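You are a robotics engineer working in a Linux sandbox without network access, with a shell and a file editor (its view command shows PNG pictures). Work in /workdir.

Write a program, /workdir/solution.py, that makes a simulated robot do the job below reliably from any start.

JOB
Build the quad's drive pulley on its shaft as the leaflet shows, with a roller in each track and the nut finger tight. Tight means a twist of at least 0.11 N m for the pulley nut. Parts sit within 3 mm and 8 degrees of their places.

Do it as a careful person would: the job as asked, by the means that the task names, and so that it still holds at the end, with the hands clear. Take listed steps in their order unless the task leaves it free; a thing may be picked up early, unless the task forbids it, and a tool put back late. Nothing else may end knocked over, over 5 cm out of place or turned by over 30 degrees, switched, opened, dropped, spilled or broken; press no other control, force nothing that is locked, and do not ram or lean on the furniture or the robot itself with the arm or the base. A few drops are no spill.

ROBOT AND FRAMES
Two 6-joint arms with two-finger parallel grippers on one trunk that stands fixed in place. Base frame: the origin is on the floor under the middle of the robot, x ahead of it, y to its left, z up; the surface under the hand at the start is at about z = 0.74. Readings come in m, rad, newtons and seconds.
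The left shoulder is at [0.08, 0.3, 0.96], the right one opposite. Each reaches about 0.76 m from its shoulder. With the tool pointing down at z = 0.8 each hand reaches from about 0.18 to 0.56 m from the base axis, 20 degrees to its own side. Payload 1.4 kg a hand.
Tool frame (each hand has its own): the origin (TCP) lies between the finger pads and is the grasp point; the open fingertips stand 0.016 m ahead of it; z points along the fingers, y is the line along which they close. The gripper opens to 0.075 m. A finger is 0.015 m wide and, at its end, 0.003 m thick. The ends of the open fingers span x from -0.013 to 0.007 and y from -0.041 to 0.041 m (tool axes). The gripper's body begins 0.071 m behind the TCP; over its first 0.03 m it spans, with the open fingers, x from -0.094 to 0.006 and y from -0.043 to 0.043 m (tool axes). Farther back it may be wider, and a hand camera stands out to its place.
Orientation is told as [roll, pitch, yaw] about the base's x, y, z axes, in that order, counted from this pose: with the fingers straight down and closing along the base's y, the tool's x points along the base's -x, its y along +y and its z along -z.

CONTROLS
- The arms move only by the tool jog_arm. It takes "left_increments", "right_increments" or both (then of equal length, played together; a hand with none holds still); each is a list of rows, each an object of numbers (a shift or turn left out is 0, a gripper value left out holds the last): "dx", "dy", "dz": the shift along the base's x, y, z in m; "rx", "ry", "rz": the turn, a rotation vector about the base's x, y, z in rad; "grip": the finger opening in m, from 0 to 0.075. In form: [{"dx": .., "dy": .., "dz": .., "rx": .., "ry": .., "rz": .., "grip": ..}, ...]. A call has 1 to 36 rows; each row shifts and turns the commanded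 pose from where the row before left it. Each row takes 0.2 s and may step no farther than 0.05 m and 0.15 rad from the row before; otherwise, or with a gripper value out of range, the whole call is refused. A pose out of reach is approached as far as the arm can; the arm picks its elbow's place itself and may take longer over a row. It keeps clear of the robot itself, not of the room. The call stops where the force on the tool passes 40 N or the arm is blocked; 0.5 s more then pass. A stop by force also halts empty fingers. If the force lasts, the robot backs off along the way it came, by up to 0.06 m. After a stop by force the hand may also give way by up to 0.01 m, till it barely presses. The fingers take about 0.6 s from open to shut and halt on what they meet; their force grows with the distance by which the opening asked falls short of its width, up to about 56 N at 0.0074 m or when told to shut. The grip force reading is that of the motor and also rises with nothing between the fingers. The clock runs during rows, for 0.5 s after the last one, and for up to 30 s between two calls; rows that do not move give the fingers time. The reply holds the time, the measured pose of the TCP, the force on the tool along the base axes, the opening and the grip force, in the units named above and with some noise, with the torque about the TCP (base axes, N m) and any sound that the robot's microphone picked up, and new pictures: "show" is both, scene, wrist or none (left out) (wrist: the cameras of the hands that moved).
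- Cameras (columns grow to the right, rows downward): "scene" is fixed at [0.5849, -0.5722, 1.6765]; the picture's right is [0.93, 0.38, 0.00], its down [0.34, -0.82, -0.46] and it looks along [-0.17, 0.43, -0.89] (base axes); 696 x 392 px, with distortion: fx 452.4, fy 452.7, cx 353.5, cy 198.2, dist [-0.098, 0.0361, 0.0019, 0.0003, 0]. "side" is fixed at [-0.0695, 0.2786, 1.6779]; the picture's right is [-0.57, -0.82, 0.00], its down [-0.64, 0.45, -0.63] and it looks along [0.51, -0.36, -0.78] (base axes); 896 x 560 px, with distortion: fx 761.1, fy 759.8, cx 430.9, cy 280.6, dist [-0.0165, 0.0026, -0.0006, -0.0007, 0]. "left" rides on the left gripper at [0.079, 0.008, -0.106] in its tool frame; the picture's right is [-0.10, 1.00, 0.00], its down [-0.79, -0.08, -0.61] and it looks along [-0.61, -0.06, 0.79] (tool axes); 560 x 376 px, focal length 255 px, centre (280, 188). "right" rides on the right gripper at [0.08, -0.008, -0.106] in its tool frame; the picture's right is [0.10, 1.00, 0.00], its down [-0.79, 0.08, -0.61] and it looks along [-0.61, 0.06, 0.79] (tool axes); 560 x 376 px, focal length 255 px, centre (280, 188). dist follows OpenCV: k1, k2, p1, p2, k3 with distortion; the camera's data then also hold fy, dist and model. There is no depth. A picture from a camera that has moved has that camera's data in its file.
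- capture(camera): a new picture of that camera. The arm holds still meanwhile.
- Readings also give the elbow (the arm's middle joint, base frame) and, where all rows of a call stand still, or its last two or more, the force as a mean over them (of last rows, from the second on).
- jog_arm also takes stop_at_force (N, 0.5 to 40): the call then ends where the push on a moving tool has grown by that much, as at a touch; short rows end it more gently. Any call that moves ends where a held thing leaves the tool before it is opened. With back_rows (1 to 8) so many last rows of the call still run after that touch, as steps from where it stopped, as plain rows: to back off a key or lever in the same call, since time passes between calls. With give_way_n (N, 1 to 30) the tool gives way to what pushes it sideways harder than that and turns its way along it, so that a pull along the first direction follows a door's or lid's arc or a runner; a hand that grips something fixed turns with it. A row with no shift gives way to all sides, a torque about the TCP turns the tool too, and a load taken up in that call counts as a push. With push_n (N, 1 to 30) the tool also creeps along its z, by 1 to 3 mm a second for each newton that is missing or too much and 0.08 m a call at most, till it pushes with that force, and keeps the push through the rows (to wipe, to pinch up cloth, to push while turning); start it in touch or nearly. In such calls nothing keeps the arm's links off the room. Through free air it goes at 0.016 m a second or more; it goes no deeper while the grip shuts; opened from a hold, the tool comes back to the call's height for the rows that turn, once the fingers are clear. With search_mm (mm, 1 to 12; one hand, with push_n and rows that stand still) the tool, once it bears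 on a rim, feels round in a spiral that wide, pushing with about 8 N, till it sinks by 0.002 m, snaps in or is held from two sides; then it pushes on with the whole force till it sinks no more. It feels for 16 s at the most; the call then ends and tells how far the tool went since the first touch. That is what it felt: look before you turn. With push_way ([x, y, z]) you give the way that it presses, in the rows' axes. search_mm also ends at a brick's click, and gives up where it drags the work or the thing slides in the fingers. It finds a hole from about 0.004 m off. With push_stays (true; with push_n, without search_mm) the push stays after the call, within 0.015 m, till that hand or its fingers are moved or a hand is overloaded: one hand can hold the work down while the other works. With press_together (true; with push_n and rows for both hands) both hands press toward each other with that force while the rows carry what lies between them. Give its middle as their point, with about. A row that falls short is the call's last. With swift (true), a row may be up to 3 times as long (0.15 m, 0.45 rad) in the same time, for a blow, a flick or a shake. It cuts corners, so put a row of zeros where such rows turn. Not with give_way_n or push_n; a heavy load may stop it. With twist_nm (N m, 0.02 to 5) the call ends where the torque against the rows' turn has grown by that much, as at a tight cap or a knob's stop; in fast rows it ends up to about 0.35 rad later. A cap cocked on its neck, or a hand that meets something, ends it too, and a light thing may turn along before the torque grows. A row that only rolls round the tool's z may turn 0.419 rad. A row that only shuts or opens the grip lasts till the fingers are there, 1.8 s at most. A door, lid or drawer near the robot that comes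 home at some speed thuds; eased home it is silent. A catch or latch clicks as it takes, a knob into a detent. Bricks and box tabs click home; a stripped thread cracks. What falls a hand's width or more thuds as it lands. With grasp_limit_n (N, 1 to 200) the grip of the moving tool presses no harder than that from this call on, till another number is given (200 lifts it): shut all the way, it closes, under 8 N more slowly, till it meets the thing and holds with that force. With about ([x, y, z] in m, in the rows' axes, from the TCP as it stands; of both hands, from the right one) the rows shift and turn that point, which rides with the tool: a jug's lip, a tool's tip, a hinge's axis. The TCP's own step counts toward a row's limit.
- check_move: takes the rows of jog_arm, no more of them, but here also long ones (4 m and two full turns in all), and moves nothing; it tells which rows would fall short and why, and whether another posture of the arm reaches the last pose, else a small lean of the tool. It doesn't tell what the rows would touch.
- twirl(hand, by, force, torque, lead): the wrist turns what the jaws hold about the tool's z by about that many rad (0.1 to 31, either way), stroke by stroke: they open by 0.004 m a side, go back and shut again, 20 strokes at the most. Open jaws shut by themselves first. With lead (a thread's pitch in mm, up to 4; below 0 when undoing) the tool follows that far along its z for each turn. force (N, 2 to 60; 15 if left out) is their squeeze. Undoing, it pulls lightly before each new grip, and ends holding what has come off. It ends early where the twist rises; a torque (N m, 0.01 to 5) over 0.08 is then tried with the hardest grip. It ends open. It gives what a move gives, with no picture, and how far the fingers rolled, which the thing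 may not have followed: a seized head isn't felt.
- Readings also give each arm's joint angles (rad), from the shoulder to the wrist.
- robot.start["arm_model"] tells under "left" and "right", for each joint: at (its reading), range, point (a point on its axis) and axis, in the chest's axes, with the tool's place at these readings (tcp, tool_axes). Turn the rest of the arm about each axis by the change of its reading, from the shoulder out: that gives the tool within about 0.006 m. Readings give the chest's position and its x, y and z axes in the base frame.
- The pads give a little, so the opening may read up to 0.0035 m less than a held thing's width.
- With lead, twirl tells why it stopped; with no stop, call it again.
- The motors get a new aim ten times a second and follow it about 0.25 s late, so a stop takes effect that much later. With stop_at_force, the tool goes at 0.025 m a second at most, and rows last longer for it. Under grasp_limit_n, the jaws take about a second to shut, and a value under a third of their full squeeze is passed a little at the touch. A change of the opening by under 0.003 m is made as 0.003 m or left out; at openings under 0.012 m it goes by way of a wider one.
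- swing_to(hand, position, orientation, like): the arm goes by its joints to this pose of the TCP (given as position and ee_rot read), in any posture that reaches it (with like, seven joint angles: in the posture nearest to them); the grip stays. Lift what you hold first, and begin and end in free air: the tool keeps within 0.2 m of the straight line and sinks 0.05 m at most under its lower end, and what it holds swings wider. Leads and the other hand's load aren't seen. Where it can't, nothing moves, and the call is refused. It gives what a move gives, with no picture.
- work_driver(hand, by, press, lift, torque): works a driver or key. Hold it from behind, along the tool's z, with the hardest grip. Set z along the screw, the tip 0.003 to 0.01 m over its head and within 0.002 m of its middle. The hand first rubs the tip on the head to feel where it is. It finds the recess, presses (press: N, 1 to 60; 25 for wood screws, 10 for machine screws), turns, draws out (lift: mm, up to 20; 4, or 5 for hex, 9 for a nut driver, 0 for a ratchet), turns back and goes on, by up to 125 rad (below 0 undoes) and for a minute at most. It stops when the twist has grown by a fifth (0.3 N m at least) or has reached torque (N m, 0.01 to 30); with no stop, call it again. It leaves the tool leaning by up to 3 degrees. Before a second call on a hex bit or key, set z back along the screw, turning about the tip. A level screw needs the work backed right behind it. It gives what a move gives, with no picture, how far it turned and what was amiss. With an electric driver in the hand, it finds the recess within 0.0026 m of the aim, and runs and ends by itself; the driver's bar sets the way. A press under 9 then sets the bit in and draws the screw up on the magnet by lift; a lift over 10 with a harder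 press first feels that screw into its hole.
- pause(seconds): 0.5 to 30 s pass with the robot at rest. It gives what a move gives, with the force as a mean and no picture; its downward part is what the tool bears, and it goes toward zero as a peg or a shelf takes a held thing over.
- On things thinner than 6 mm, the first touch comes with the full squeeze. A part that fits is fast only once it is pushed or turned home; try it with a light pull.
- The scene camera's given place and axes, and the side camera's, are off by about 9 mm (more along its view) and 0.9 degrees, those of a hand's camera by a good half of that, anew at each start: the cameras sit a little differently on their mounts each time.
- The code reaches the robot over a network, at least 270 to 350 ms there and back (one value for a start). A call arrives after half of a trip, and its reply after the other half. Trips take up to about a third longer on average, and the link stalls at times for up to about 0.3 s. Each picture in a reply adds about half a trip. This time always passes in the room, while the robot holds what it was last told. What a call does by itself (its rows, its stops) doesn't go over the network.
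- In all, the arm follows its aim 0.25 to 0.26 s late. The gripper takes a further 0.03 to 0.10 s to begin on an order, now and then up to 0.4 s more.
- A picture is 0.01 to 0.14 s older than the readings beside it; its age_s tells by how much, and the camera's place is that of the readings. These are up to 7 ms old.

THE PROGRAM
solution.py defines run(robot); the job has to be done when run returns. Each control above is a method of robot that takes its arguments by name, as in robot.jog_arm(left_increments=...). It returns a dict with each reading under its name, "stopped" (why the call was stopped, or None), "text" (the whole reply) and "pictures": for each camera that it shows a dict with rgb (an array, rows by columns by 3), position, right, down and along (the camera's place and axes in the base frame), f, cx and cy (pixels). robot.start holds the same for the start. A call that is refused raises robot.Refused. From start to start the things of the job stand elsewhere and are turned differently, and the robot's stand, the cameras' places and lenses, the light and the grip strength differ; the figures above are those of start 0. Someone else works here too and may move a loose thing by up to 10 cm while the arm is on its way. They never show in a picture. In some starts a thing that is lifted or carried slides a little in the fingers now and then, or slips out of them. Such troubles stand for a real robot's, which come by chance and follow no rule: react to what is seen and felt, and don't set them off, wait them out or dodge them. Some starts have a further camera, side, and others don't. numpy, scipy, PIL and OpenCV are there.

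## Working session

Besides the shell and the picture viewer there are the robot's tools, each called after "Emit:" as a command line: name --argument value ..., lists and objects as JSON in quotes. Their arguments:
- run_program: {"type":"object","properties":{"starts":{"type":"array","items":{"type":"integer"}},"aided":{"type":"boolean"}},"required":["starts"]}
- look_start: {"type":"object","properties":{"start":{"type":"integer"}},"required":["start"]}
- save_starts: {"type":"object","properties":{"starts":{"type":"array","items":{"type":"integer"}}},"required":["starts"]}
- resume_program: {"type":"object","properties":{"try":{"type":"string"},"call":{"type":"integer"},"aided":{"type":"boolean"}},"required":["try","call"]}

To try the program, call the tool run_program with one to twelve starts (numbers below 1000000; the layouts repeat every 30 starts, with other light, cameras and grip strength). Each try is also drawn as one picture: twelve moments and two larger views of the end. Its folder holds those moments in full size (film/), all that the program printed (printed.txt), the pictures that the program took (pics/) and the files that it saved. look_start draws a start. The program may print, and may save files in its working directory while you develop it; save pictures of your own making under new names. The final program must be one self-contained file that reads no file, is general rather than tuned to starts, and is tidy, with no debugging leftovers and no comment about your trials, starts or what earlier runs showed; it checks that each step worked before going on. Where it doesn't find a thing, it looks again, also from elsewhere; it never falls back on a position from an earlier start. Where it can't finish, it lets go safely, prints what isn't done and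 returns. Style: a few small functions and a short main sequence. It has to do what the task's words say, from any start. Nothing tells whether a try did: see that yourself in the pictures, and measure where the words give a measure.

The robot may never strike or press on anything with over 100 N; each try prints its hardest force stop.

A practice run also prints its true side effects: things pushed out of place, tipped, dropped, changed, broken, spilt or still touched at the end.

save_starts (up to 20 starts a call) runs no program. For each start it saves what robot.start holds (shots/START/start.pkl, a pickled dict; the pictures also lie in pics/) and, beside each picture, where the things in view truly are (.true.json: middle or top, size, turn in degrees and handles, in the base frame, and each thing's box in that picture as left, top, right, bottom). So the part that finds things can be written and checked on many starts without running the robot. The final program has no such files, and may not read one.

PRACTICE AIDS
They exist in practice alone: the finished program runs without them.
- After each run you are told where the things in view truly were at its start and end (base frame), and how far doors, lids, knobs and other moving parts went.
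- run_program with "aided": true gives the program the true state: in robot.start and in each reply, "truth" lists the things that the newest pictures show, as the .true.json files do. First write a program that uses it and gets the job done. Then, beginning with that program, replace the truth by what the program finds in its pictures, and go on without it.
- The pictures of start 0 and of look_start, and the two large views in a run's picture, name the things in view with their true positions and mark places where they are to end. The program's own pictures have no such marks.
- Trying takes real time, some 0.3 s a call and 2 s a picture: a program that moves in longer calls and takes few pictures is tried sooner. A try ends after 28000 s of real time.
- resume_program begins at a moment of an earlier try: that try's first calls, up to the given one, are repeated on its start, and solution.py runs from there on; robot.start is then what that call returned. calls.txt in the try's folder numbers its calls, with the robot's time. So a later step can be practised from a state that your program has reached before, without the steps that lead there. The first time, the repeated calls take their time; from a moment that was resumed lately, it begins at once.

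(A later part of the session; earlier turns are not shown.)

View /workdir/tmp/leaf.png

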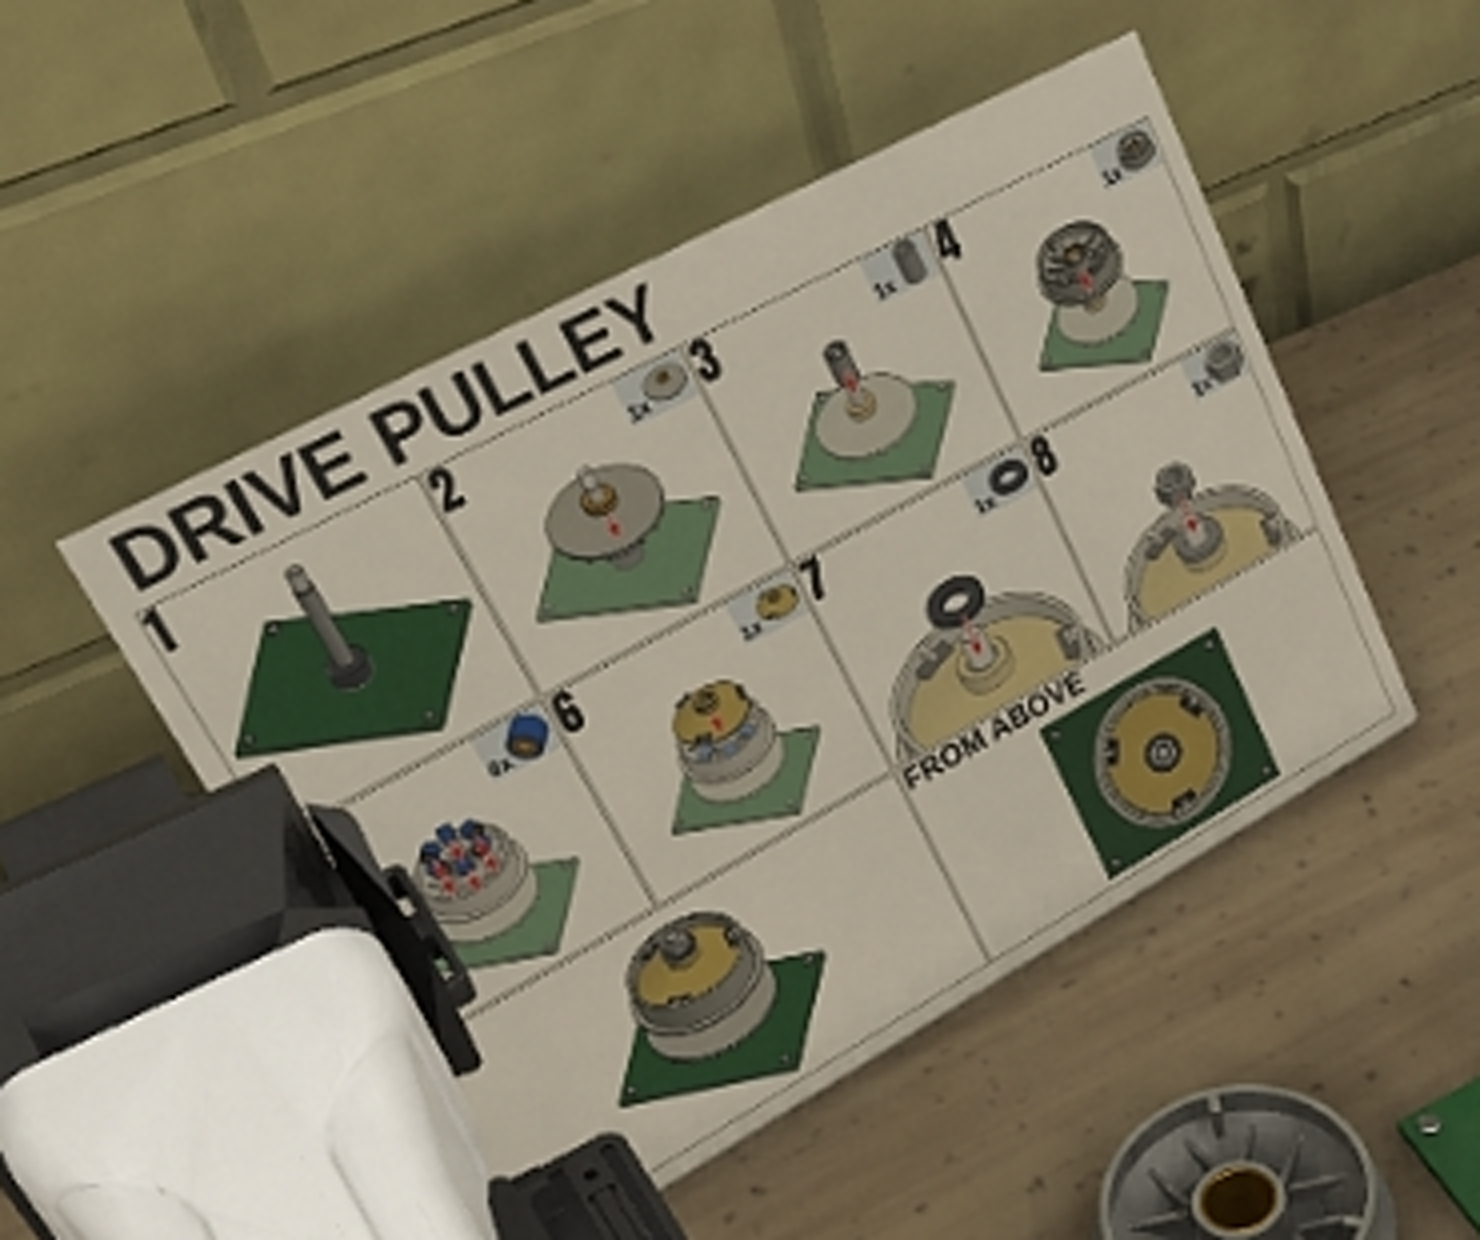

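View /workdir/tmp/m0.png

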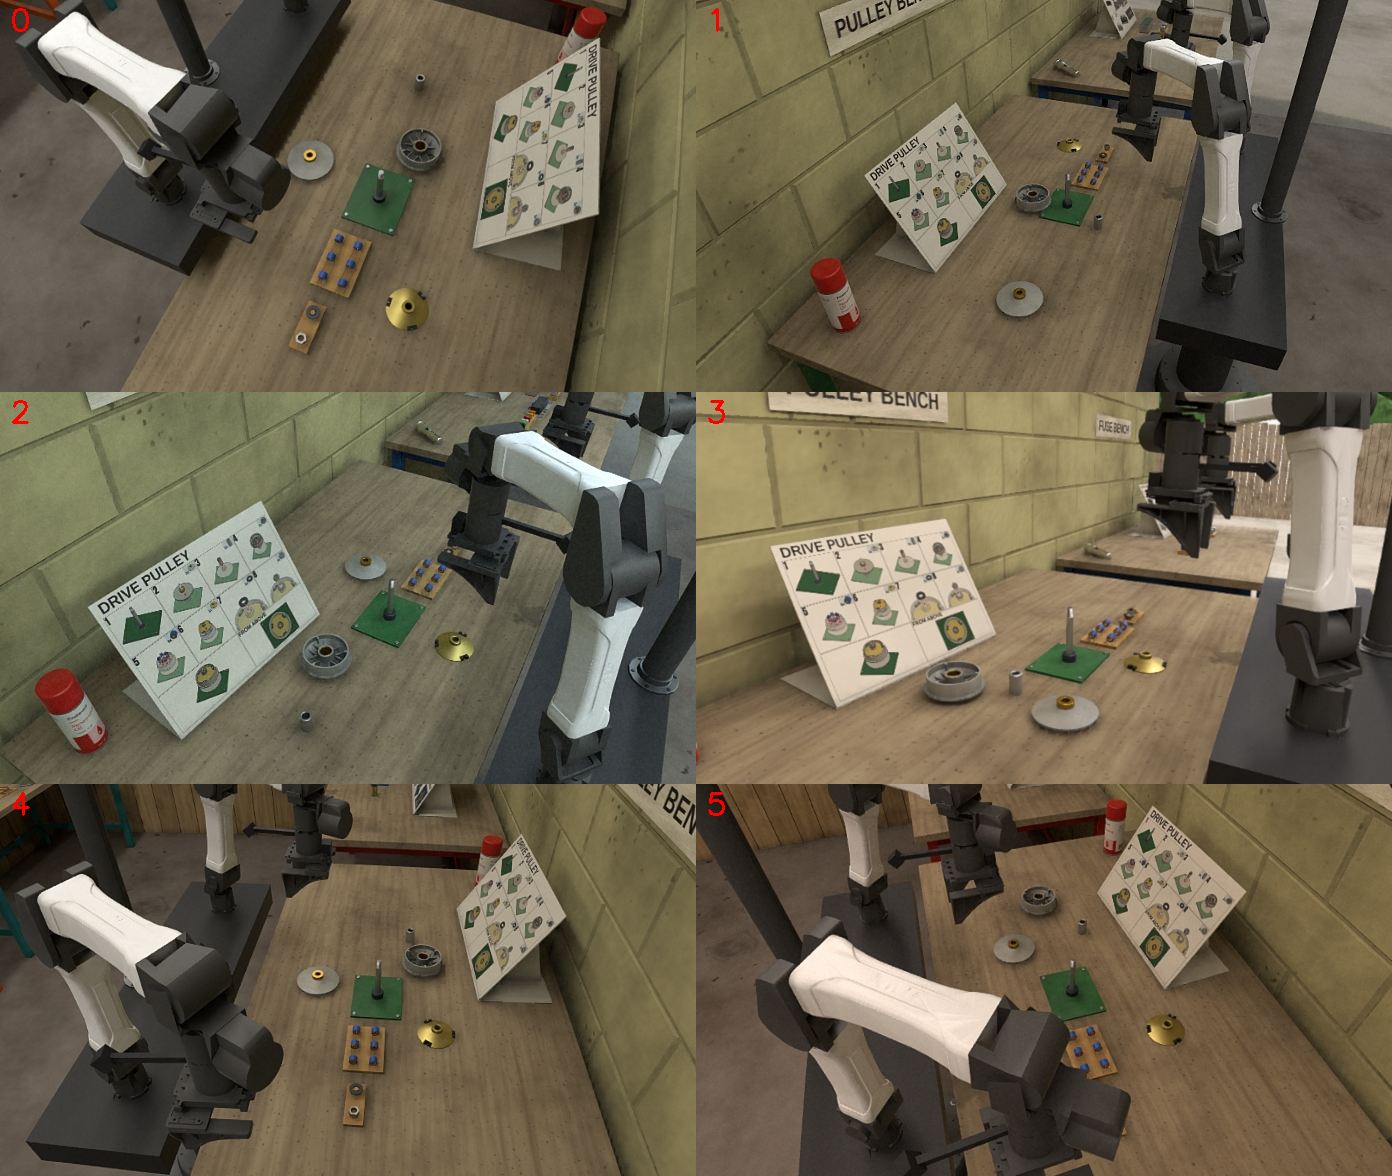

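View /workdir/tmp/m1.png

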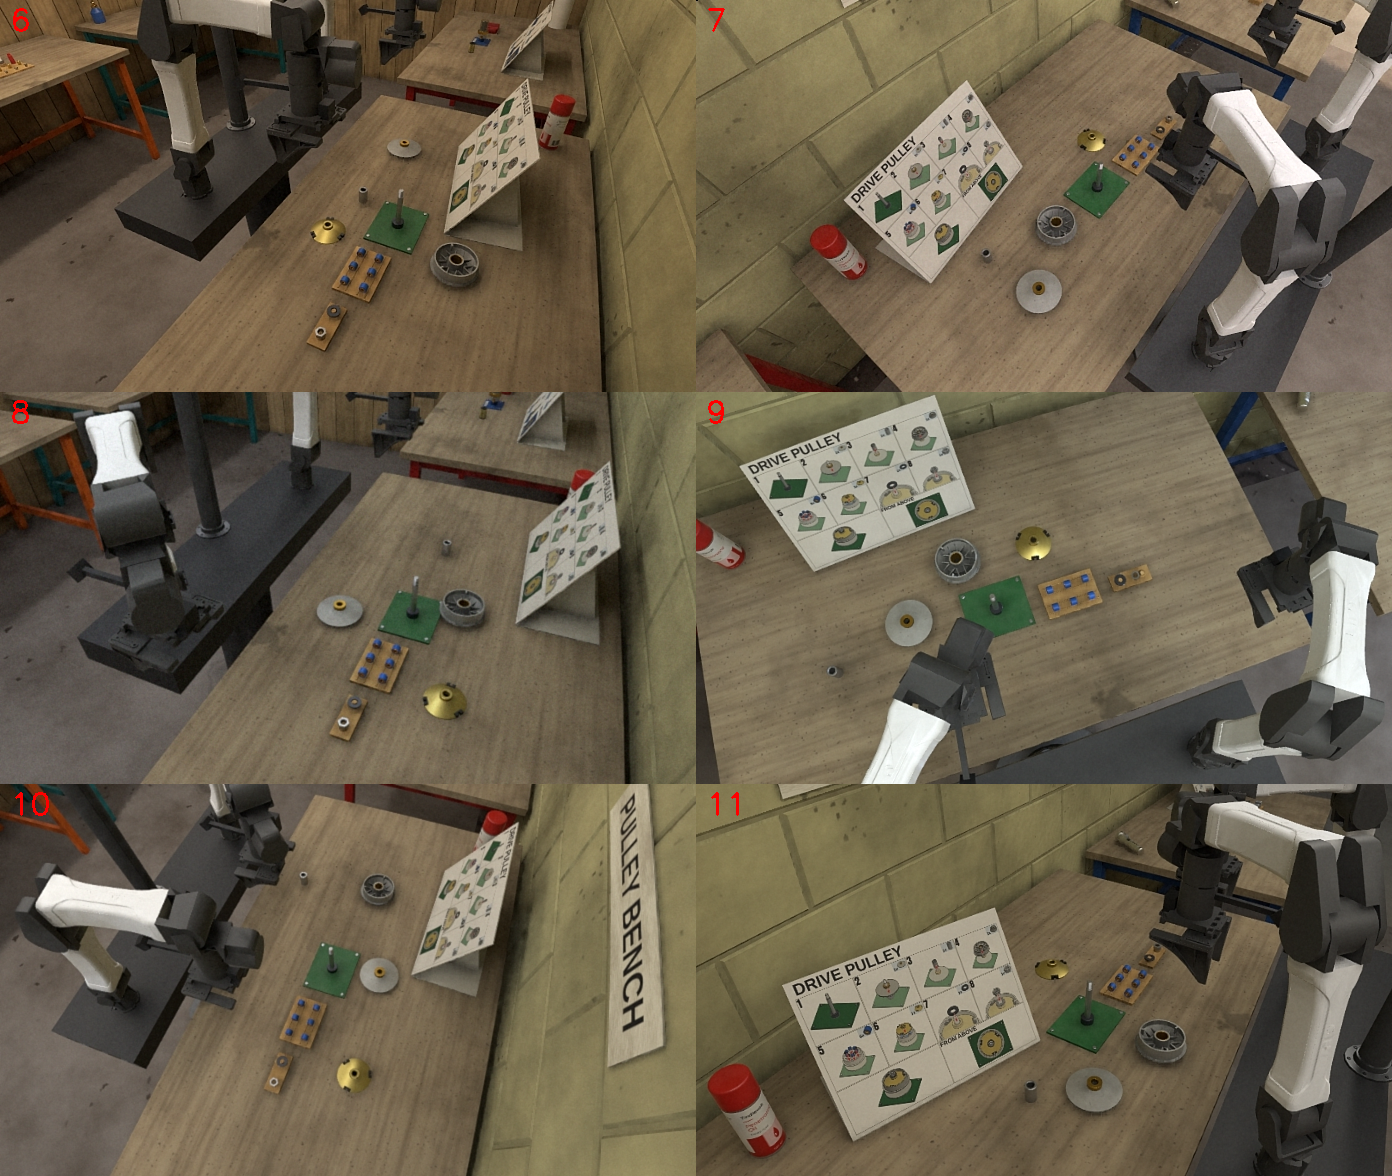

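View /workdir/tmp/m3.png

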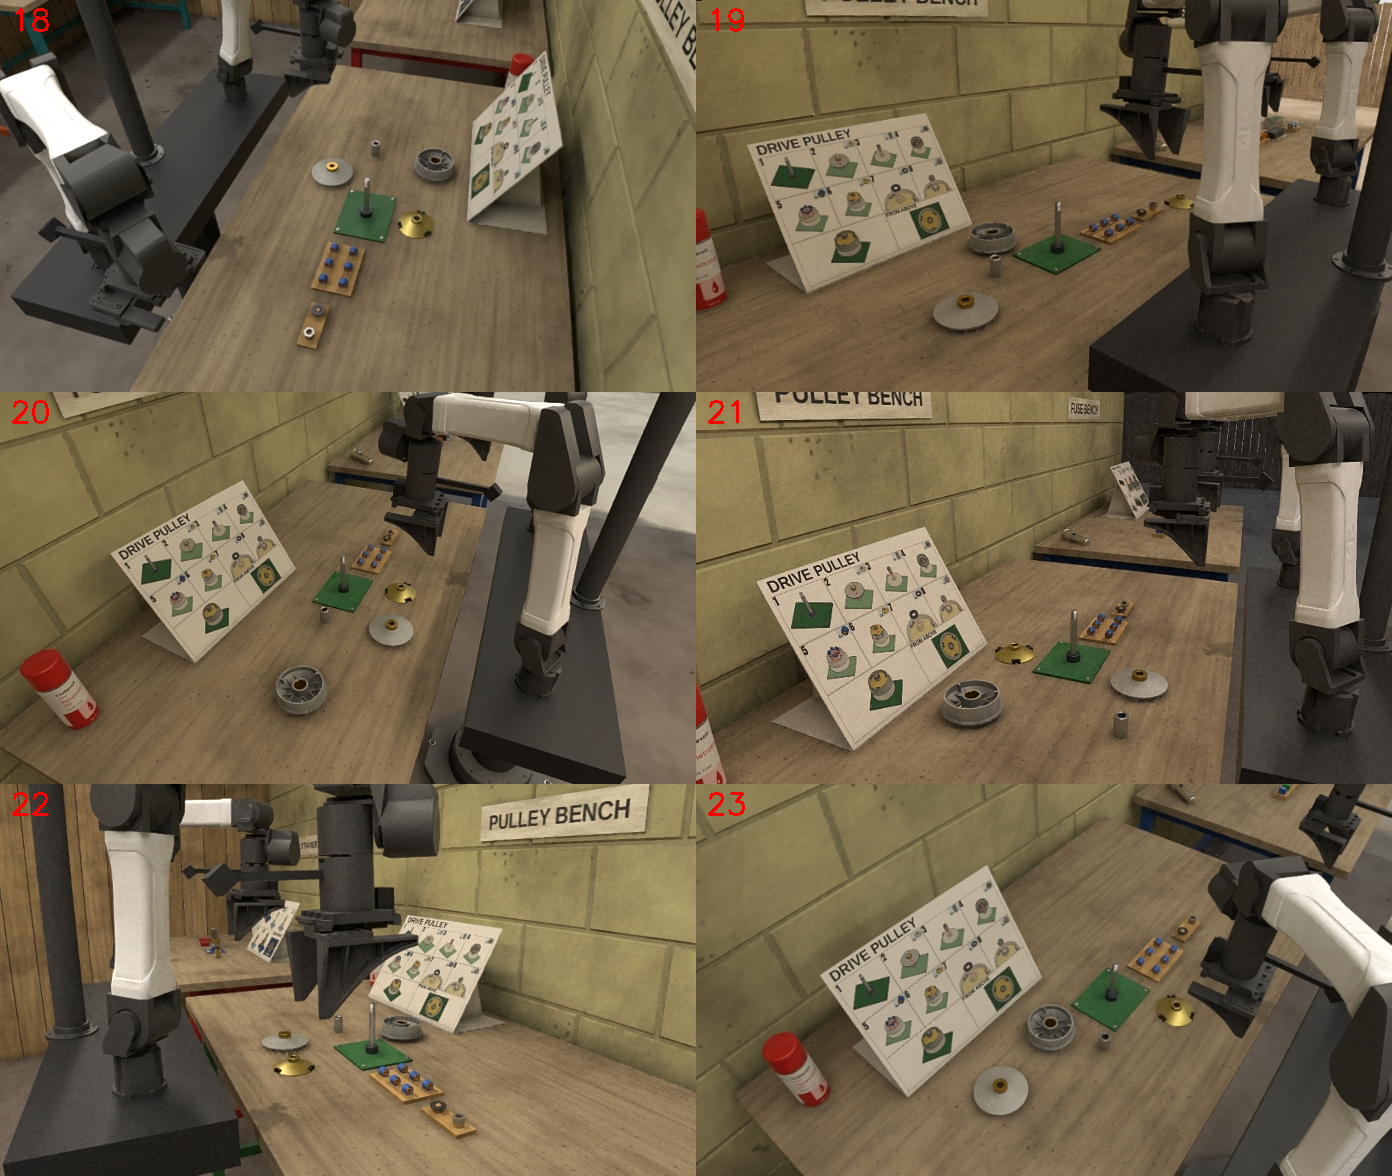

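Emit:
look_start --start 2

```text
time: 0.0
left_position: [0.258, 0.0922, 1.0201]
left_ee_rot: [0.002, -0.006, -0.003]
left_contact_force: [-0.1, 0.7, -0.2]
left_ft_torque: [0.01, -0.04, 0.01]
left_finger_gap: 0.075
left_gripper_force: 0.1
left_joint angles: [0.712, 0.188, 0.0, 1.457, 1.492, 1.574, 0.709]
left_elbow: [0.1132, 0.2552, 1.219]
right_position: [0.2313, -0.4919, 1.0197]
right_ee_rot: [-0.016, 0.002, -0.004]
right_contact_force: [0.1, 0.4, -0.4]
right_ft_torque: [0.0, 0.0, -0.01]
right_finger_gap: 0.075
right_gripper_force: 0.0
right_joint angles: [-0.721, 0.063, 0.0, 1.602, 1.466, 1.583, -0.717]
right_elbow: [0.0879, -0.3241, 1.223]
chest position: [0.0001, 0.0001, 0.96]
chest axes: [[1.0, -0.0002, 0.0], [0.0002, 1.0, 0.0], [0.0, 0.0, 1.0]]
pictures: runs/003_start2/pics/000_scene.png, runs/003_start2/pics/000_right.png, runs/003_start2/pics/000_left.png, runs/003_start2/pics/000_side.png
```

```bash
cd /workdir; ls; python3 - <<'E'
import json
for i in range(30):
    t=json.load(open(f'shots/{i}/pics/000_scene.true.json'))['things']
    for x in t:
        if x['name']=='pulley nut': print(i,x)
E
```

```text
pics
runs
shots
start0
tmp
0 {'name': 'pulley nut', 'centre': [0.418, -0.453, 0.761], 'size': [0.019, 0.022, 0.01], 'yaw': -90.0, 'tilt': 0, 'foot_top_z': [0.756, 0.766], 'box': [295, 333, 307, 345]}
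1 {'name': 'pulley nut', 'centre': [0.469, -0.353, 0.761], 'size': [0.019, 0.022, 0.01], 'yaw': -92.0, 'tilt': 0, 'foot_top_z': [0.756, 0.766], 'box': [408, 144, 414, 149]}
2 {'name': 'pulley nut', 'centre': [0.463, -0.335, 0.757], 'size': [0.019, 0.022, 0.01], 'yaw': -90.0, 'tilt': 26, 'foot_top_z': [0.748, 0.765]}
3 {'name': 'pulley nut', 'centre': [0.474, -0.286, 0.757], 'size': [0.019, 0.022, 0.01], 'yaw': -87.0, 'tilt': 25, 'foot_top_z': [0.747, 0.766], 'box': [430, 216, 439, 222]}
4 {'name': 'pulley nut', 'centre': [0.468, -0.253, 0.761], 'size': [0.019, 0.022, 0.01], 'yaw': -90.0, 'tilt': 0, 'foot_top_z': [0.756, 0.766], 'box': [348, 322, 360, 333]}
5 {'name': 'pulley nut', 'centre': [0.468, -0.353, 0.761], 'size': [0.019, 0.022, 0.01], 'yaw': -90.0, 'tilt': 0, 'foot_top_z': [0.756, 0.766]}
6 {'name': 'pulley nut', 'centre': [0.468, -0.452, 0.761], 'size': [0.019, 0.022, 0.01], 'yaw': -83.0, 'tilt': 0, 'foot_top_z': [0.756, 0.766], 'box': [315, 327, 326, 339]}
7 {'name': 'pulley nut', 'centre': [0.469, -0.304, 0.761], 'size': [0.019, 0.022, 0.01], 'yaw': -85.0, 'tilt': 0, 'foot_top_z': [0.756, 0.766], 'box': [469, 115, 477, 122]}
8 {'name': 'pulley nut', 'centre': [0.467, -0.352, 0.761], 'size': [0.019, 0.022, 0.01], 'yaw': -84.0, 'tilt': 0, 'foot_top_z': [0.756, 0.766], 'box': [338, 325, 349, 338]}
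9 {'name': 'pulley nut', 'centre': [0.467, -0.337, 0.757], 'size': [0.019, 0.022, 0.01], 'yaw': -88.0, 'tilt': 30, 'foot_top_z': [0.748, 0.766], 'box': [435, 179, 445, 188]}
10 {'name': 'pulley nut', 'centre': [0.47, -0.353, 0.761], 'size': [0.019, 0.022, 0.01], 'yaw': -91.0, 'tilt': 0, 'foot_top_z': [0.756, 0.766], 'box': [270, 294, 278, 303]}
11 {'name': 'pulley nut', 'centre': [0.468, -0.303, 0.761], 'size': [0.019, 0.022, 0.01], 'yaw': -90.0, 'tilt': 0, 'foot_top_z': [0.756, 0.766], 'box': [457, 159, 465, 166]}
12 {'name': 'pulley nut', 'centre': [0.47, -0.288, 0.757], 'size': [0.019, 0.022, 0.01], 'yaw': -96.0, 'tilt': 30, 'foot_top_z': [0.748, 0.766], 'box': [348, 325, 360, 335]}
13 {'name': 'pulley nut', 'centre': [0.518, -0.403, 0.761], 'size': [0.019, 0.022, 0.01], 'yaw': -90.0, 'tilt': 0, 'foot_top_z': [0.756, 0.766], 'box': [457, 328, 472, 342]}
14 {'name': 'pulley nut', 'centre': [0.518, -0.453, 0.761], 'size': [0.019, 0.022, 0.01], 'yaw': -90.0, 'tilt': 0, 'foot_top_z': [0.756, 0.766], 'box': [460, 329, 472, 341]}
15 {'name': 'pulley nut', 'centre': [0.518, -0.403, 0.761], 'size': [0.019, 0.022, 0.01], 'yaw': -90.0, 'tilt': 0, 'foot_top_z': [0.756, 0.766], 'box': [385, 340, 396, 352]}
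16 {'name': 'pulley nut', 'centre': [0.468, -0.353, 0.761], 'size': [0.019, 0.022, 0.01], 'yaw': -90.0, 'tilt': 0, 'foot_top_z': [0.756, 0.766], 'box': [268, 326, 277, 338]}
17 {'name': 'pulley nut', 'centre': [0.468, -0.353, 0.761], 'size': [0.019, 0.022, 0.01], 'yaw': -90.0, 'tilt': 0, 'foot_top_z': [0.756, 0.766], 'box': [311, 325, 321, 337]}
18 {'name': 'pulley nut', 'centre': [0.468, -0.303, 0.761], 'size': [0.019, 0.022, 0.01], 'yaw': -90.0, 'tilt': 0, 'foot_top_z': [0.756, 0.766], 'box': [304, 327, 315, 339]}
19 {'name': 'pulley nut', 'centre': [0.467, -0.254, 0.761], 'size': [0.019, 0.022, 0.01], 'yaw': -99.0, 'tilt': 0, 'foot_top_z': [0.756, 0.766], 'box': [453, 202, 461, 208]}
20 {'name': 'pulley nut', 'centre': [0.519, -0.287, 0.757], 'size': [0.019, 0.022, 0.01], 'yaw': -102.0, 'tilt': 30, 'foot_top_z': [0.748, 0.766], 'box': [387, 137, 393, 144]}
21 {'name': 'pulley nut', 'centre': [0.468, -0.286, 0.757], 'size': [0.019, 0.022, 0.01], 'yaw': -92.0, 'tilt': 28, 'foot_top_z': [0.748, 0.765], 'box': [424, 208, 432, 216]}
22 {'name': 'pulley nut', 'centre': [0.518, -0.403, 0.761], 'size': [0.019, 0.022, 0.01], 'yaw': -90.0, 'tilt': 0, 'foot_top_z': [0.756, 0.766], 'box': [452, 329, 466, 341]}
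23 {'name': 'pulley nut', 'centre': [0.518, -0.353, 0.761], 'size': [0.019, 0.022, 0.01], 'yaw': -90.0, 'tilt': 0, 'foot_top_z': [0.756, 0.766], 'box': [492, 131, 501, 139]}
24 {'name': 'pulley nut', 'centre': [0.46, -0.235, 0.756], 'size': [0.019, 0.022, 0.01], 'yaw': -93.0, 'tilt': 22, 'foot_top_z': [0.748, 0.765]}
25 {'name': 'pulley nut', 'centre': [0.468, -0.353, 0.761], 'size': [0.019, 0.022, 0.01], 'yaw': -90.0, 'tilt': 0, 'foot_top_z': [0.756, 0.766], 'box': [435, 337, 446, 349]}
26 {'name': 'pulley nut', 'centre': [0.468, -0.403, 0.761], 'size': [0.019, 0.022, 0.01], 'yaw': -90.0, 'tilt': 0, 'foot_top_z': [0.756, 0.766], 'box': [438, 151, 447, 159]}
27 {'name': 'pulley nut', 'centre': [0.468, -0.253, 0.761], 'size': [0.019, 0.022, 0.01], 'yaw': -90.0, 'tilt': 0, 'foot_top_z': [0.756, 0.766], 'box': [323, 325, 335, 338]}
28 {'name': 'pulley nut', 'centre': [0.468, -0.303, 0.761], 'size': [0.019, 0.022, 0.01], 'yaw': -90.0, 'tilt': 0, 'foot_top_z': [0.756, 0.766], 'box': [293, 334, 303, 345]}
29 {'name': 'pulley nut', 'centre': [0.518, -0.403, 0.761], 'size': [0.019, 0.022, 0.01], 'yaw': -90.0, 'tilt': 0, 'foot_top_z': [0.756, 0.766], 'box': [378, 336, 388, 347]}
```

View /workdir/runs/003_start2/pics/000_side.png

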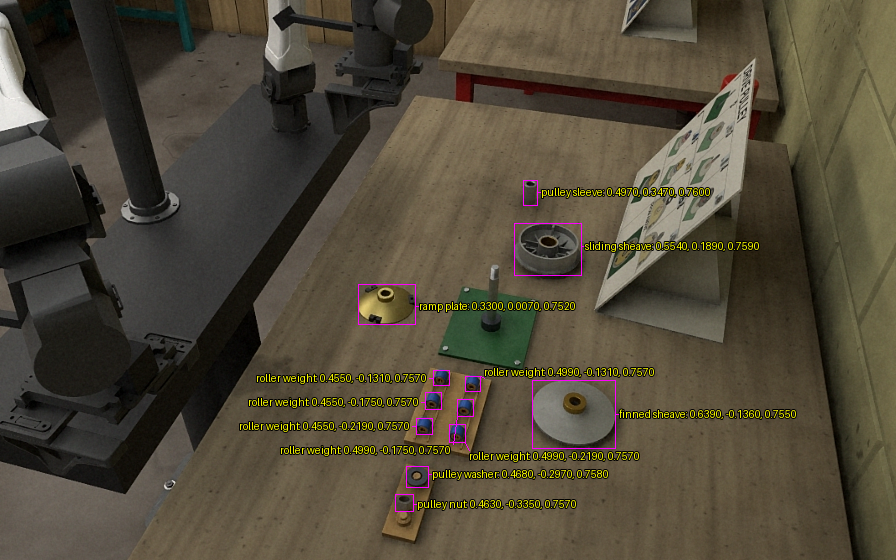

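```bash
cd /workdir; cat > tmp/m2.py <<'E'
import cv2, numpy as np, json
out=[]
for i in [0,2,3,9,12,20,21,24,7,19,13,22]:
    for cam in ['right','side']:
        t=json.load(open(f'shots/{i}/pics/000_{cam}.true.json'))['things']
        im=cv2.imread(f'shots/{i}/pics/000_{cam}.png')
        b=[x['box'] for x in t if x['name'] in('pulley nut','pulley washer') and 'box' in x]
        if not b: out.append(np.zeros((240,240,3),np.uint8)); continue
        c=np.mean([[(q[0]+q[2])/2,(q[1]+q[3])/2] for q in b],0)
        p=cv2.getRectSubPix(im,(80,80),tuple(c))
        p=cv2.resize(p,(240,240),interpolation=cv2.INTER_CUBIC); cv2.putText(p,f'{i}{cam}',(3,15),0,.5,(0,0,255)); out.append(p)
cv2.imwrite('tmp/a.png',np.vstack([np.hstack(out[k*6:k*6+6]) for k in range(4)]))
E
python3 tmp/m2.py
```

```text
(no output)
```

View /workdir/tmp/a.png

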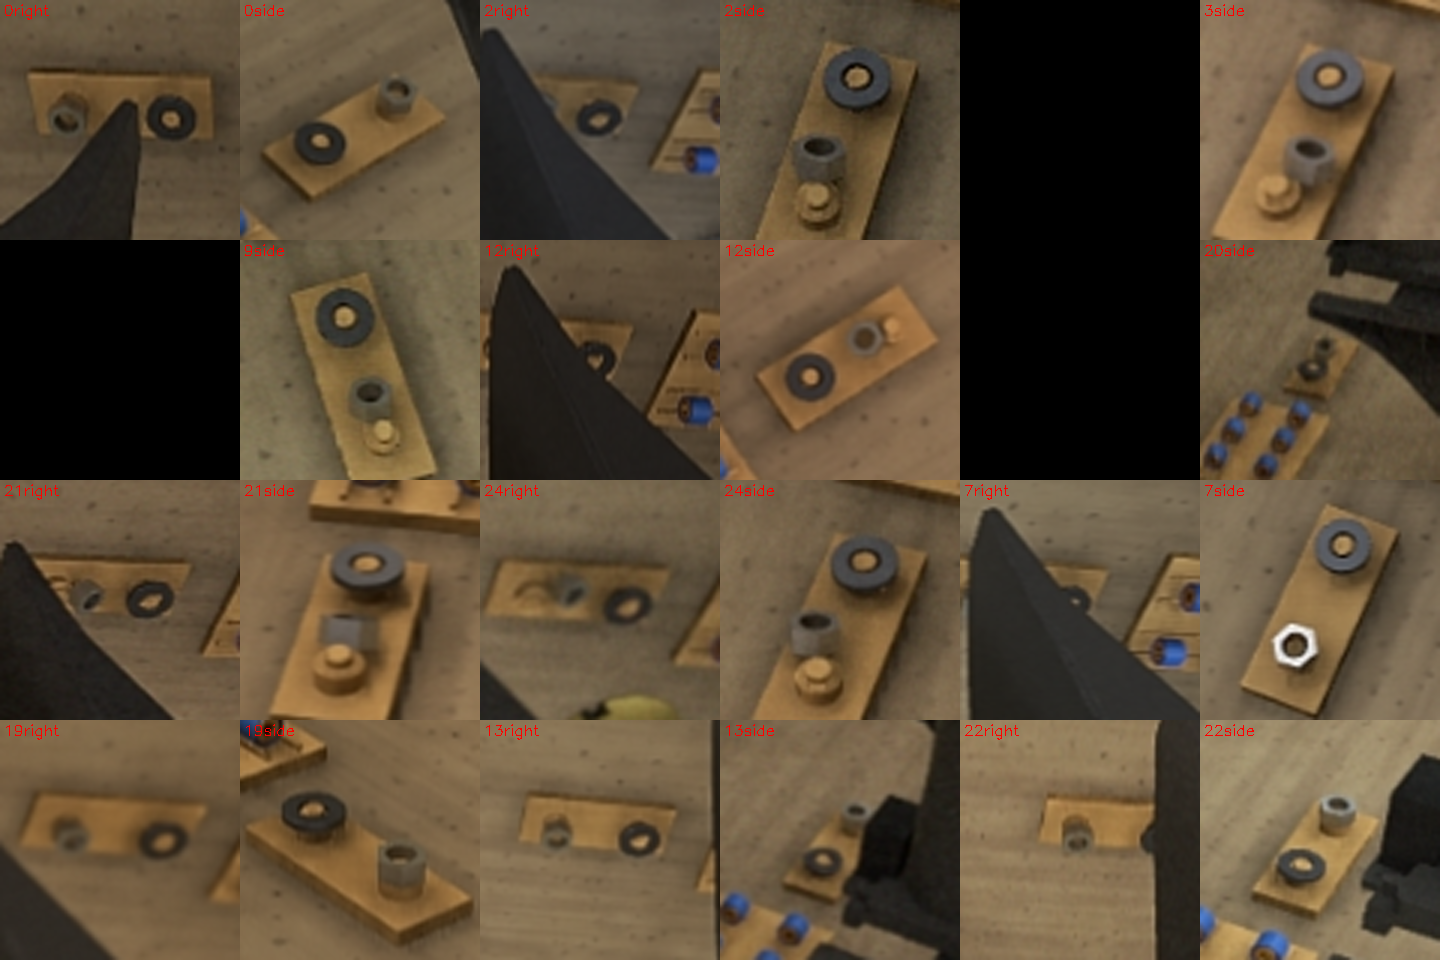

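```bash
mkdir -p /workdir/dev; cd /workdir/dev; cat > kin.py <<'E'
import numpy as np, math
from scipy.spatial.transform import Rotation as Rot
DOWN=np.diag([-1.,1.,-1.])
def rv(v): return Rot.from_rotvec(v).as_matrix()
def rpy(r): return Rot.from_euler('xyz',r).as_matrix()@DOWN
def torpy(R): return Rot.from_matrix(R@DOWN.T).as_euler('xyz')
def rlog(R): return Rot.from_matrix(R).as_rotvec()
J=[0,1,3,4,5,6]
class Kin:
    def __init__(s,start,side):
        m=start['arm_model'][side]; C=np.array(start['chest axes']).T; c=np.array(start['chest position'])
        s.at=np.array(m['at'])[J]; s.lim=np.array(m['range'])[J]
        s.pt=np.array(m['point'])[J]@C.T+c; s.ax=np.array(m['axis'])[J]@C.T; s.ax/=np.linalg.norm(s.ax,axis=1)[:,None]
        s.tcp=C@np.array(m['tcp'])+c; s.R=Rot.from_matrix(C@np.array(m['tool_axes']).T).as_matrix()
    def fk(s,q):
        R=np.eye(3); t=np.zeros(3); P=[];A=[]
        for i in range(6):
            p=R@s.pt[i]+t; a=R@s.ax[i]; P.append(p);A.append(a)
            D=rv(a*(q[i]-s.at[i])); R=D@R; t=D@(t-p)+p
        return R@s.tcp+t,R@s.R,np.array(P),np.array(A)
    def ik(s,p,R,q=None,margin=0.03,n=60):
        q=s.at.copy() if q is None else np.array(q)
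        for _ in range(n):
            p0,R0,P,A=s.fk(q)
            e=np.r_[p-p0,0.2*rlog(R@R0.T)]
            if np.linalg.norm(e)<1e-4: break
            Jm=np.vstack([np.cross(A,p0-P).T,0.2*A.T])
            d=np.linalg.solve(Jm.T@Jm+1e-4*np.eye(6),Jm.T@e); d*=min(1,0.4/abs(d).max())
            q=np.clip(q+d,s.lim[:,0]+margin,s.lim[:,1]-margin)
        return q,np.linalg.norm(e)
def tool(yaw,tilt): return rv([0,0,yaw])@rv([0,-tilt,0])@DOWN
E
cat > reach.py <<'E'
from kin import *
import pickle,json
st=pickle.load(open('../shots/0/start.pkl','rb'))
K={s:Kin(st,s) for s in('left','right')}
for i in [1,2]:
    s2=pickle.load(open(f'../shots/{i}/start.pkl','rb'))
    for s in K:
        p,R,_,_=K[s].fk(np.array(s2[s+'_joint angles'])[J]); print(np.round(p-s2[s+'_position'],4),np.round(torpy(R)-s2[s+'_ee_rot'],3))
k=K['right']
for z in [0.76,0.80,0.84,0.88,0.92]:
  row=[]
  for tilt,yaw in [(0,0),(0,60),(0,90),(0,110),(10,0),(20,0),(30,0),(40,0),(50,0),(20,45),(20,70)]:
    ok=[]
    q=None
    for r in np.arange(0.14,0.8,0.01):
        q,e=k.ik(np.array([0.06+r,-0.3,z]),tool(np.radians(yaw),np.radians(tilt)),q if q is not None and e<1e-3 else None,n=30)
        if e<1e-3: ok.append(r)
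    row.append(f't{tilt}y{yaw}:{min(ok):.2f}-{max(ok):.2f}' if ok else '-')
  print(z,' '.join(row))
for i in range(30):
    t=json.load(open(f'../shots/{i}/pics/000_scene.true.json'))['things']
    ro=np.mean([x['centre'] for x in t if 'roller' in x['name']],0)
    d=lambda c:'%.2f/%.2f'%(np.hypot(c[0]-.06,c[1]-.3),np.hypot(c[0]-.06,c[1]+.3))
    print(i,'shaft',np.round(ro[:2]+[0,.175],3),d(ro+[0,.175,0]),' '.join(x['name'][:9]+' '+d(x['centre']) for x in t if x['name'] in('finned sheave','pulley sleeve','sliding sheave','ramp plate')))
E
python3 reach.py
```

```text
[ 0.0002 -0.0001 -0.0003] [-0.  0. -0.]
[-0.0002  0.0001 -0.0004] [0.002 0.002 0.001]
[ 0.     -0.0003  0.0002] [-0.002  0.    -0.   ]
[ 0.0001 -0.0001  0.0001] [-0.    -0.002 -0.   ]
0.76 t0y0:0.14-0.49 t0y60:0.14-0.51 t0y90:0.14-0.53 t0y110:0.14-0.54 t10y0:0.14-0.53 t20y0:0.15-0.57 t30y0:0.19-0.61 t40y0:0.24-0.65 t50y0:0.27-0.69 t20y45:0.14-0.56 t20y70:0.14-0.54
0.8 t0y0:0.14-0.48 t0y60:0.14-0.50 t0y90:0.14-0.52 t0y110:0.14-0.54 t10y0:0.14-0.52 t20y0:0.14-0.57 t30y0:0.17-0.61 t40y0:0.22-0.65 t50y0:0.27-0.69 t20y45:0.14-0.55 t20y70:0.14-0.54
0.84 t0y0:0.14-0.47 t0y60:0.14-0.49 t0y90:0.14-0.51 t0y110:0.14-0.53 t10y0:0.14-0.52 t20y0:0.14-0.56 t30y0:0.14-0.60 t40y0:0.14-0.64 t50y0:0.24-0.68 t20y45:0.14-0.55 t20y70:0.14-0.53
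0.88 t0y0:0.14-0.46 t0y60:0.14-0.48 t0y90:0.14-0.50 t0y110:0.14-0.51 t10y0:0.14-0.50 t20y0:0.14-0.55 t30y0:0.14-0.59 t40y0:0.14-0.64 t50y0:0.15-0.68 t20y45:0.14-0.54 t20y70:0.14-0.52
0.92 t0y0:0.14-0.43 t0y60:0.14-0.45 t0y90:0.14-0.47 t0y110:0.14-0.49 t10y0:0.14-0.49 t20y0:0.14-0.53 t30y0:0.14-0.58 t40y0:0.14-0.62 t50y0:0.14-0.67 t20y45:0.14-0.52 t20y70:0.14-0.50
0 shaft [ 0.427 -0.1  ] 0.54/0.42 finned sh 0.42/0.31 pulley sl 0.37/0.66 sliding s 0.50/0.56 ramp plat 0.81/0.53
1 shaft [ 0.477 -0.   ] 0.51/0.51 finned sh 0.44/0.81 pulley sl 0.40/0.49 sliding s 0.61/0.63 ramp plat 0.85/0.55
2 shaft [ 0.477 -0.   ] 0.51/0.51 finned sh 0.72/0.60 pulley sl 0.44/0.78 sliding s 0.51/0.70 ramp plat 0.40/0.41
3 shaft [0.477 0.05 ] 0.49/0.54 finned sh 0.36/0.65 pulley sl 0.48/0.69 sliding s 0.57/0.80 ramp plat 0.43/0.41
4 shaft [0.477 0.1  ] 0.46/0.58 finned sh 0.32/0.53 pulley sl 0.52/0.83 sliding s 0.56/0.77 ramp plat 0.66/0.65
5 shaft [ 0.477 -0.   ] 0.51/0.51 finned sh 0.35/0.60 pulley sl 0.54/0.74 sliding s 0.46/0.80 ramp plat 0.77/0.63
6 shaft [ 0.477 -0.1  ] 0.58/0.46 finned sh 0.34/0.64 pulley sl 0.47/0.41 sliding s 0.77/0.61 ramp plat 0.57/0.31
7 shaft [0.477 0.05 ] 0.49/0.54 finned sh 0.38/0.78 pulley sl 0.54/0.88 sliding s 0.46/0.69 ramp plat 0.68/0.59
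8 shaft [ 0.477 -0.   ] 0.51/0.51 finned sh 0.45/0.37 pulley sl 0.45/0.74 sliding s 0.60/0.65 ramp plat 0.77/0.58
9 shaft [ 0.477 -0.   ] 0.51/0.51 finned sh 0.48/0.69 pulley sl 0.42/0.80 sliding s 0.63/0.68 ramp plat 0.71/0.59
10 shaft [ 0.477 -0.   ] 0.51/0.51 finned sh 0.64/0.66 pulley sl 0.25/0.62 sliding s 0.48/0.78 ramp plat 0.82/0.59
11 shaft [0.477 0.05 ] 0.49/0.54 finned sh 0.34/0.62 pulley sl 0.43/0.73 sliding s 0.37/0.43 ramp plat 0.73/0.65
12 shaft [0.477 0.05 ] 0.49/0.54 finned sh 0.40/0.66 pulley sl 0.36/0.77 sliding s 0.36/0.42 ramp plat 0.61/0.76
13 shaft [ 0.527 -0.05 ] 0.58/0.53 finned sh 0.38/0.67 pulley sl 0.50/0.65 sliding s 0.62/0.73 ramp plat 0.48/0.41
14 shaft [ 0.527 -0.1  ] 0.61/0.51 finned sh 0.43/0.54 pulley sl 0.75/0.65 sliding s 0.51/0.78 ramp plat 0.91/0.68
15 shaft [ 0.527 -0.05 ] 0.58/0.53 finned sh 0.39/0.66 pulley sl 0.48/0.56 sliding s 0.52/0.44 ramp plat 0.86/0.69
16 shaft [ 0.477 -0.   ] 0.51/0.51 finned sh 0.32/0.59 pulley sl 0.55/0.84 sliding s 0.52/0.69 ramp plat 0.73/0.69
17 shaft [ 0.477 -0.   ] 0.51/0.51 finned sh 0.29/0.55 pulley sl 0.51/0.66 sliding s 0.47/0.81 ramp plat 0.44/0.38
18 shaft [0.477 0.05 ] 0.49/0.54 finned sh 0.34/0.57 pulley sl 0.41/0.72 sliding s 0.58/0.81 ramp plat 0.62/0.66
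19 shaft [0.477 0.1  ] 0.46/0.58 finned sh 0.41/0.79 pulley sl 0.47/0.72 sliding s 0.58/0.74 ramp plat 0.77/0.39
20 shaft [0.527 0.05 ] 0.53/0.58 finned sh 0.35/0.55 pulley sl 0.50/0.68 sliding s 0.44/0.83 ramp plat 0.45/0.45
21 shaft [0.477 0.05 ] 0.49/0.54 finned sh 0.35/0.49 pulley sl 0.28/0.63 sliding s 0.54/0.80 ramp plat 0.62/0.68
22 shaft [ 0.527 -0.05 ] 0.58/0.53 finned sh 0.39/0.51 pulley sl 0.52/0.65 sliding s 0.67/0.70 ramp plat 0.46/0.39
23 shaft [ 0.527 -0.   ] 0.56/0.56 finned sh 0.53/0.83 pulley sl 0.46/0.60 sliding s 0.56/0.71 ramp plat 0.50/0.43
24 shaft [0.477 0.1  ] 0.46/0.58 finned sh 0.43/0.70 pulley sl 0.41/0.50 sliding s 0.41/0.81 ramp plat 0.70/0.57
25 shaft [ 0.477 -0.   ] 0.51/0.51 finned sh 0.39/0.71 pulley sl 0.44/0.57 sliding s 0.57/0.71 ramp plat 0.54/0.31
26 shaft [ 0.477 -0.05 ] 0.54/0.49 finned sh 0.48/0.62 pulley sl 0.51/0.39 sliding s 0.39/0.71 ramp plat 0.84/0.62
27 shaft [0.477 0.1  ] 0.46/0.58 finned sh 0.55/0.78 pulley sl 0.28/0.51 sliding s 0.52/0.88 ramp plat 0.65/0.71
28 shaft [0.477 0.05 ] 0.49/0.54 finned sh 0.36/0.70 pulley sl 0.49/0.76 sliding s 0.58/0.79 ramp plat 0.42/0.45
29 shaft [ 0.527 -0.05 ] 0.58/0.53 finned sh 0.43/0.70 pulley sl 0.52/0.64 sliding s 0.75/0.61 ramp plat 0.93/0.67
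```

```bash
cd /workdir/dev; cat > base.py <<'E'
import pickle, cv2
class Arm:
    def __init__(s,robot,side):
        s.r=robot; s.side=side; s.k=Kin(robot.start,side); s.read(robot.start); s.cp=s.p.copy(); s.cR=s.R.copy()
    def read(s,rep):
        s.rep=rep; s.p=np.array(rep[s.side+'_position']); s.R=rpy(rep[s.side+'_ee_rot']); s.q=np.array(rep[s.side+'_joint angles'])[J]
        s.F=np.array(rep[s.side+'_contact_force']); s.gap=rep[s.side+'_finger_gap']; s.T=np.array(rep[s.side+'_ft_torque'])
    def jog(s,rows,**kw):
        rep=s.r.jog_arm(**{s.side+'_increments':rows},**kw); s.read(rep)
        if rep['stopped']: print('STOP',rep['stopped'])
        return rep
    def go(s,p,R=None,step=0.035,grip=None,hold=0,**kw):
        R=s.cR if R is None else R; p=np.array(p,float)
        d=p-s.cp; w=rlog(R@s.cR.T); n=max(1,int(np.ceil(max(np.linalg.norm(d)/step,np.linalg.norm(w)/0.12))))
        row=dict(zip(['dx','dy','dz','rx','ry','rz'],map(float,np.r_[d,w]/n)))
        if grip is not None: row['grip']=grip
        s.cp=p; s.cR=R
        return s.jog([row]*n+[{'dx':0.}]*hold,**kw)
    def err(s): return np.round(np.r_[(s.p-s.cp)*1000,np.degrees(rlog(s.R@s.cR.T))],1)
    def azim(s,p): return math.atan2(p[1]-(.3 if s.side=='left' else -.3),p[0]-.06)
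    def view(s,tgt,dist,tilt,dyaw=0,px=(0,-50)):
        R=tool(s.azim(tgt)+np.radians(dyaw),np.radians(tilt)); sg=1 if s.side=='right' else -1
        cam=np.array([.08,-.008*sg,-.106]); al=np.array([-.61,.06*sg,.79]); dn=np.array([-.79,.08*sg,-.61])
        d=al+dn*px[1]/255; d/=np.linalg.norm(d)
        return np.array(tgt)-R@(cam+d*dist),R
N=[0]
def save(name,rep):
    N[0]+=1; pickle.dump(rep,open(f'{N[0]:03d}_{name}.pkl','wb'))
def truth(rep,name): return [t for t in rep['truth'] if t['name']==name] if isinstance(rep['truth'],list) else None
E
cat > ex1.py <<'E'
def run(robot):
    print(type(robot.start['truth']), str(robot.start['truth'])[:600])
    R=Arm(robot,'right'); L=Arm(robot,'left')
    def shot(a,name,tgt,dist,tilt,dyaw=0,px=(0,-60)):
        p,Rm=a.view(tgt,dist,tilt,dyaw,px); q,e=a.k.ik(p,Rm,a.q)
        if e>1e-3 or p[2]<0.80: print(name,'skip',np.round(p,3),e); return
        if np.linalg.norm(p[:2]-a.cp[:2])>0.02: a.go([*a.cp[:2],max(a.cp[2],0.92)]); a.go([*p[:2],max(p[2],0.92)],Rm)
        a.go(p,Rm,hold=2); rep=robot.capture(camera=a.side); a.read(rep); save(name,rep); print(name,np.round(p,3),a.err(),a.F,a.T)
    shot(R,'fin',[.262,-.067,.76],.17,0); shot(R,'fin',[.262,-.067,.76],.17,-20); shot(R,'fin',[.262,-.067,.76],.19,25)
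    shot(R,'shaft',[.427,-.1,.80],.23,0); shot(R,'shaft',[.427,-.1,.84],.17,30)
    shot(R,'roll',[.427,-.275,.757],.17,0); shot(R,'roll',[.427,-.275,.757],.17,-20); shot(R,'roll',[.427,-.275,.757],.19,25)
    shot(R,'nut',[.418,-.425,.757],.16,0); shot(R,'nut',[.418,-.425,.757],.19,25)
    shot(R,'ramp',[.591,-.316,.752],.19,0); shot(R,'ramp',[.591,-.316,.752],.19,20)
    R.go([.35,-.35,.98],tool(0,0))
    shot(L,'sleeve',[.431,.247,.77],.16,0); shot(L,'sleeve',[.431,.247,.77],.17,25)
    shot(L,'slid',[.494,.05,.77],.17,0); shot(L,'slid',[.494,.05,.77],.16,0,60); shot(L,'slid',[.494,.05,.77],.18,-8);shot(L,'slid',[.494,.05,.77],.18,25)
    L.go([.45,.2,.95],tool(0,0.3))
    for k in range(3): L.jog([{'dx':0.}]); print('still',L.err())
    for d in [1,1,1,1,1,1,-1,-1,-1,-1,-1,-1,-1,-1]: L.go(L.cp+[d*.001,0,0]); print('x',d,np.round(L.p*1000,1),L.err(),L.F)
    for d in [1,1,1,1,1,1,-1,-1,-1,-1,-1,-1,-1,-1]: L.go(L.cp+[0,d*.001,0]); print('y',d,np.round(L.p*1000,1),L.err(),L.F)
    for d in [1,1,1,1,1,1,-1,-1,-1,-1,-1,-1,-1,-1]: L.go(L.cp+[0,0,d*.002]); print('z',d,np.round(L.p*1000,1),L.err(),L.F)
    print(L.rep['text'])
E
cat kin.py base.py ex1.py > ../solution.py
```

```text
(no output)
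```

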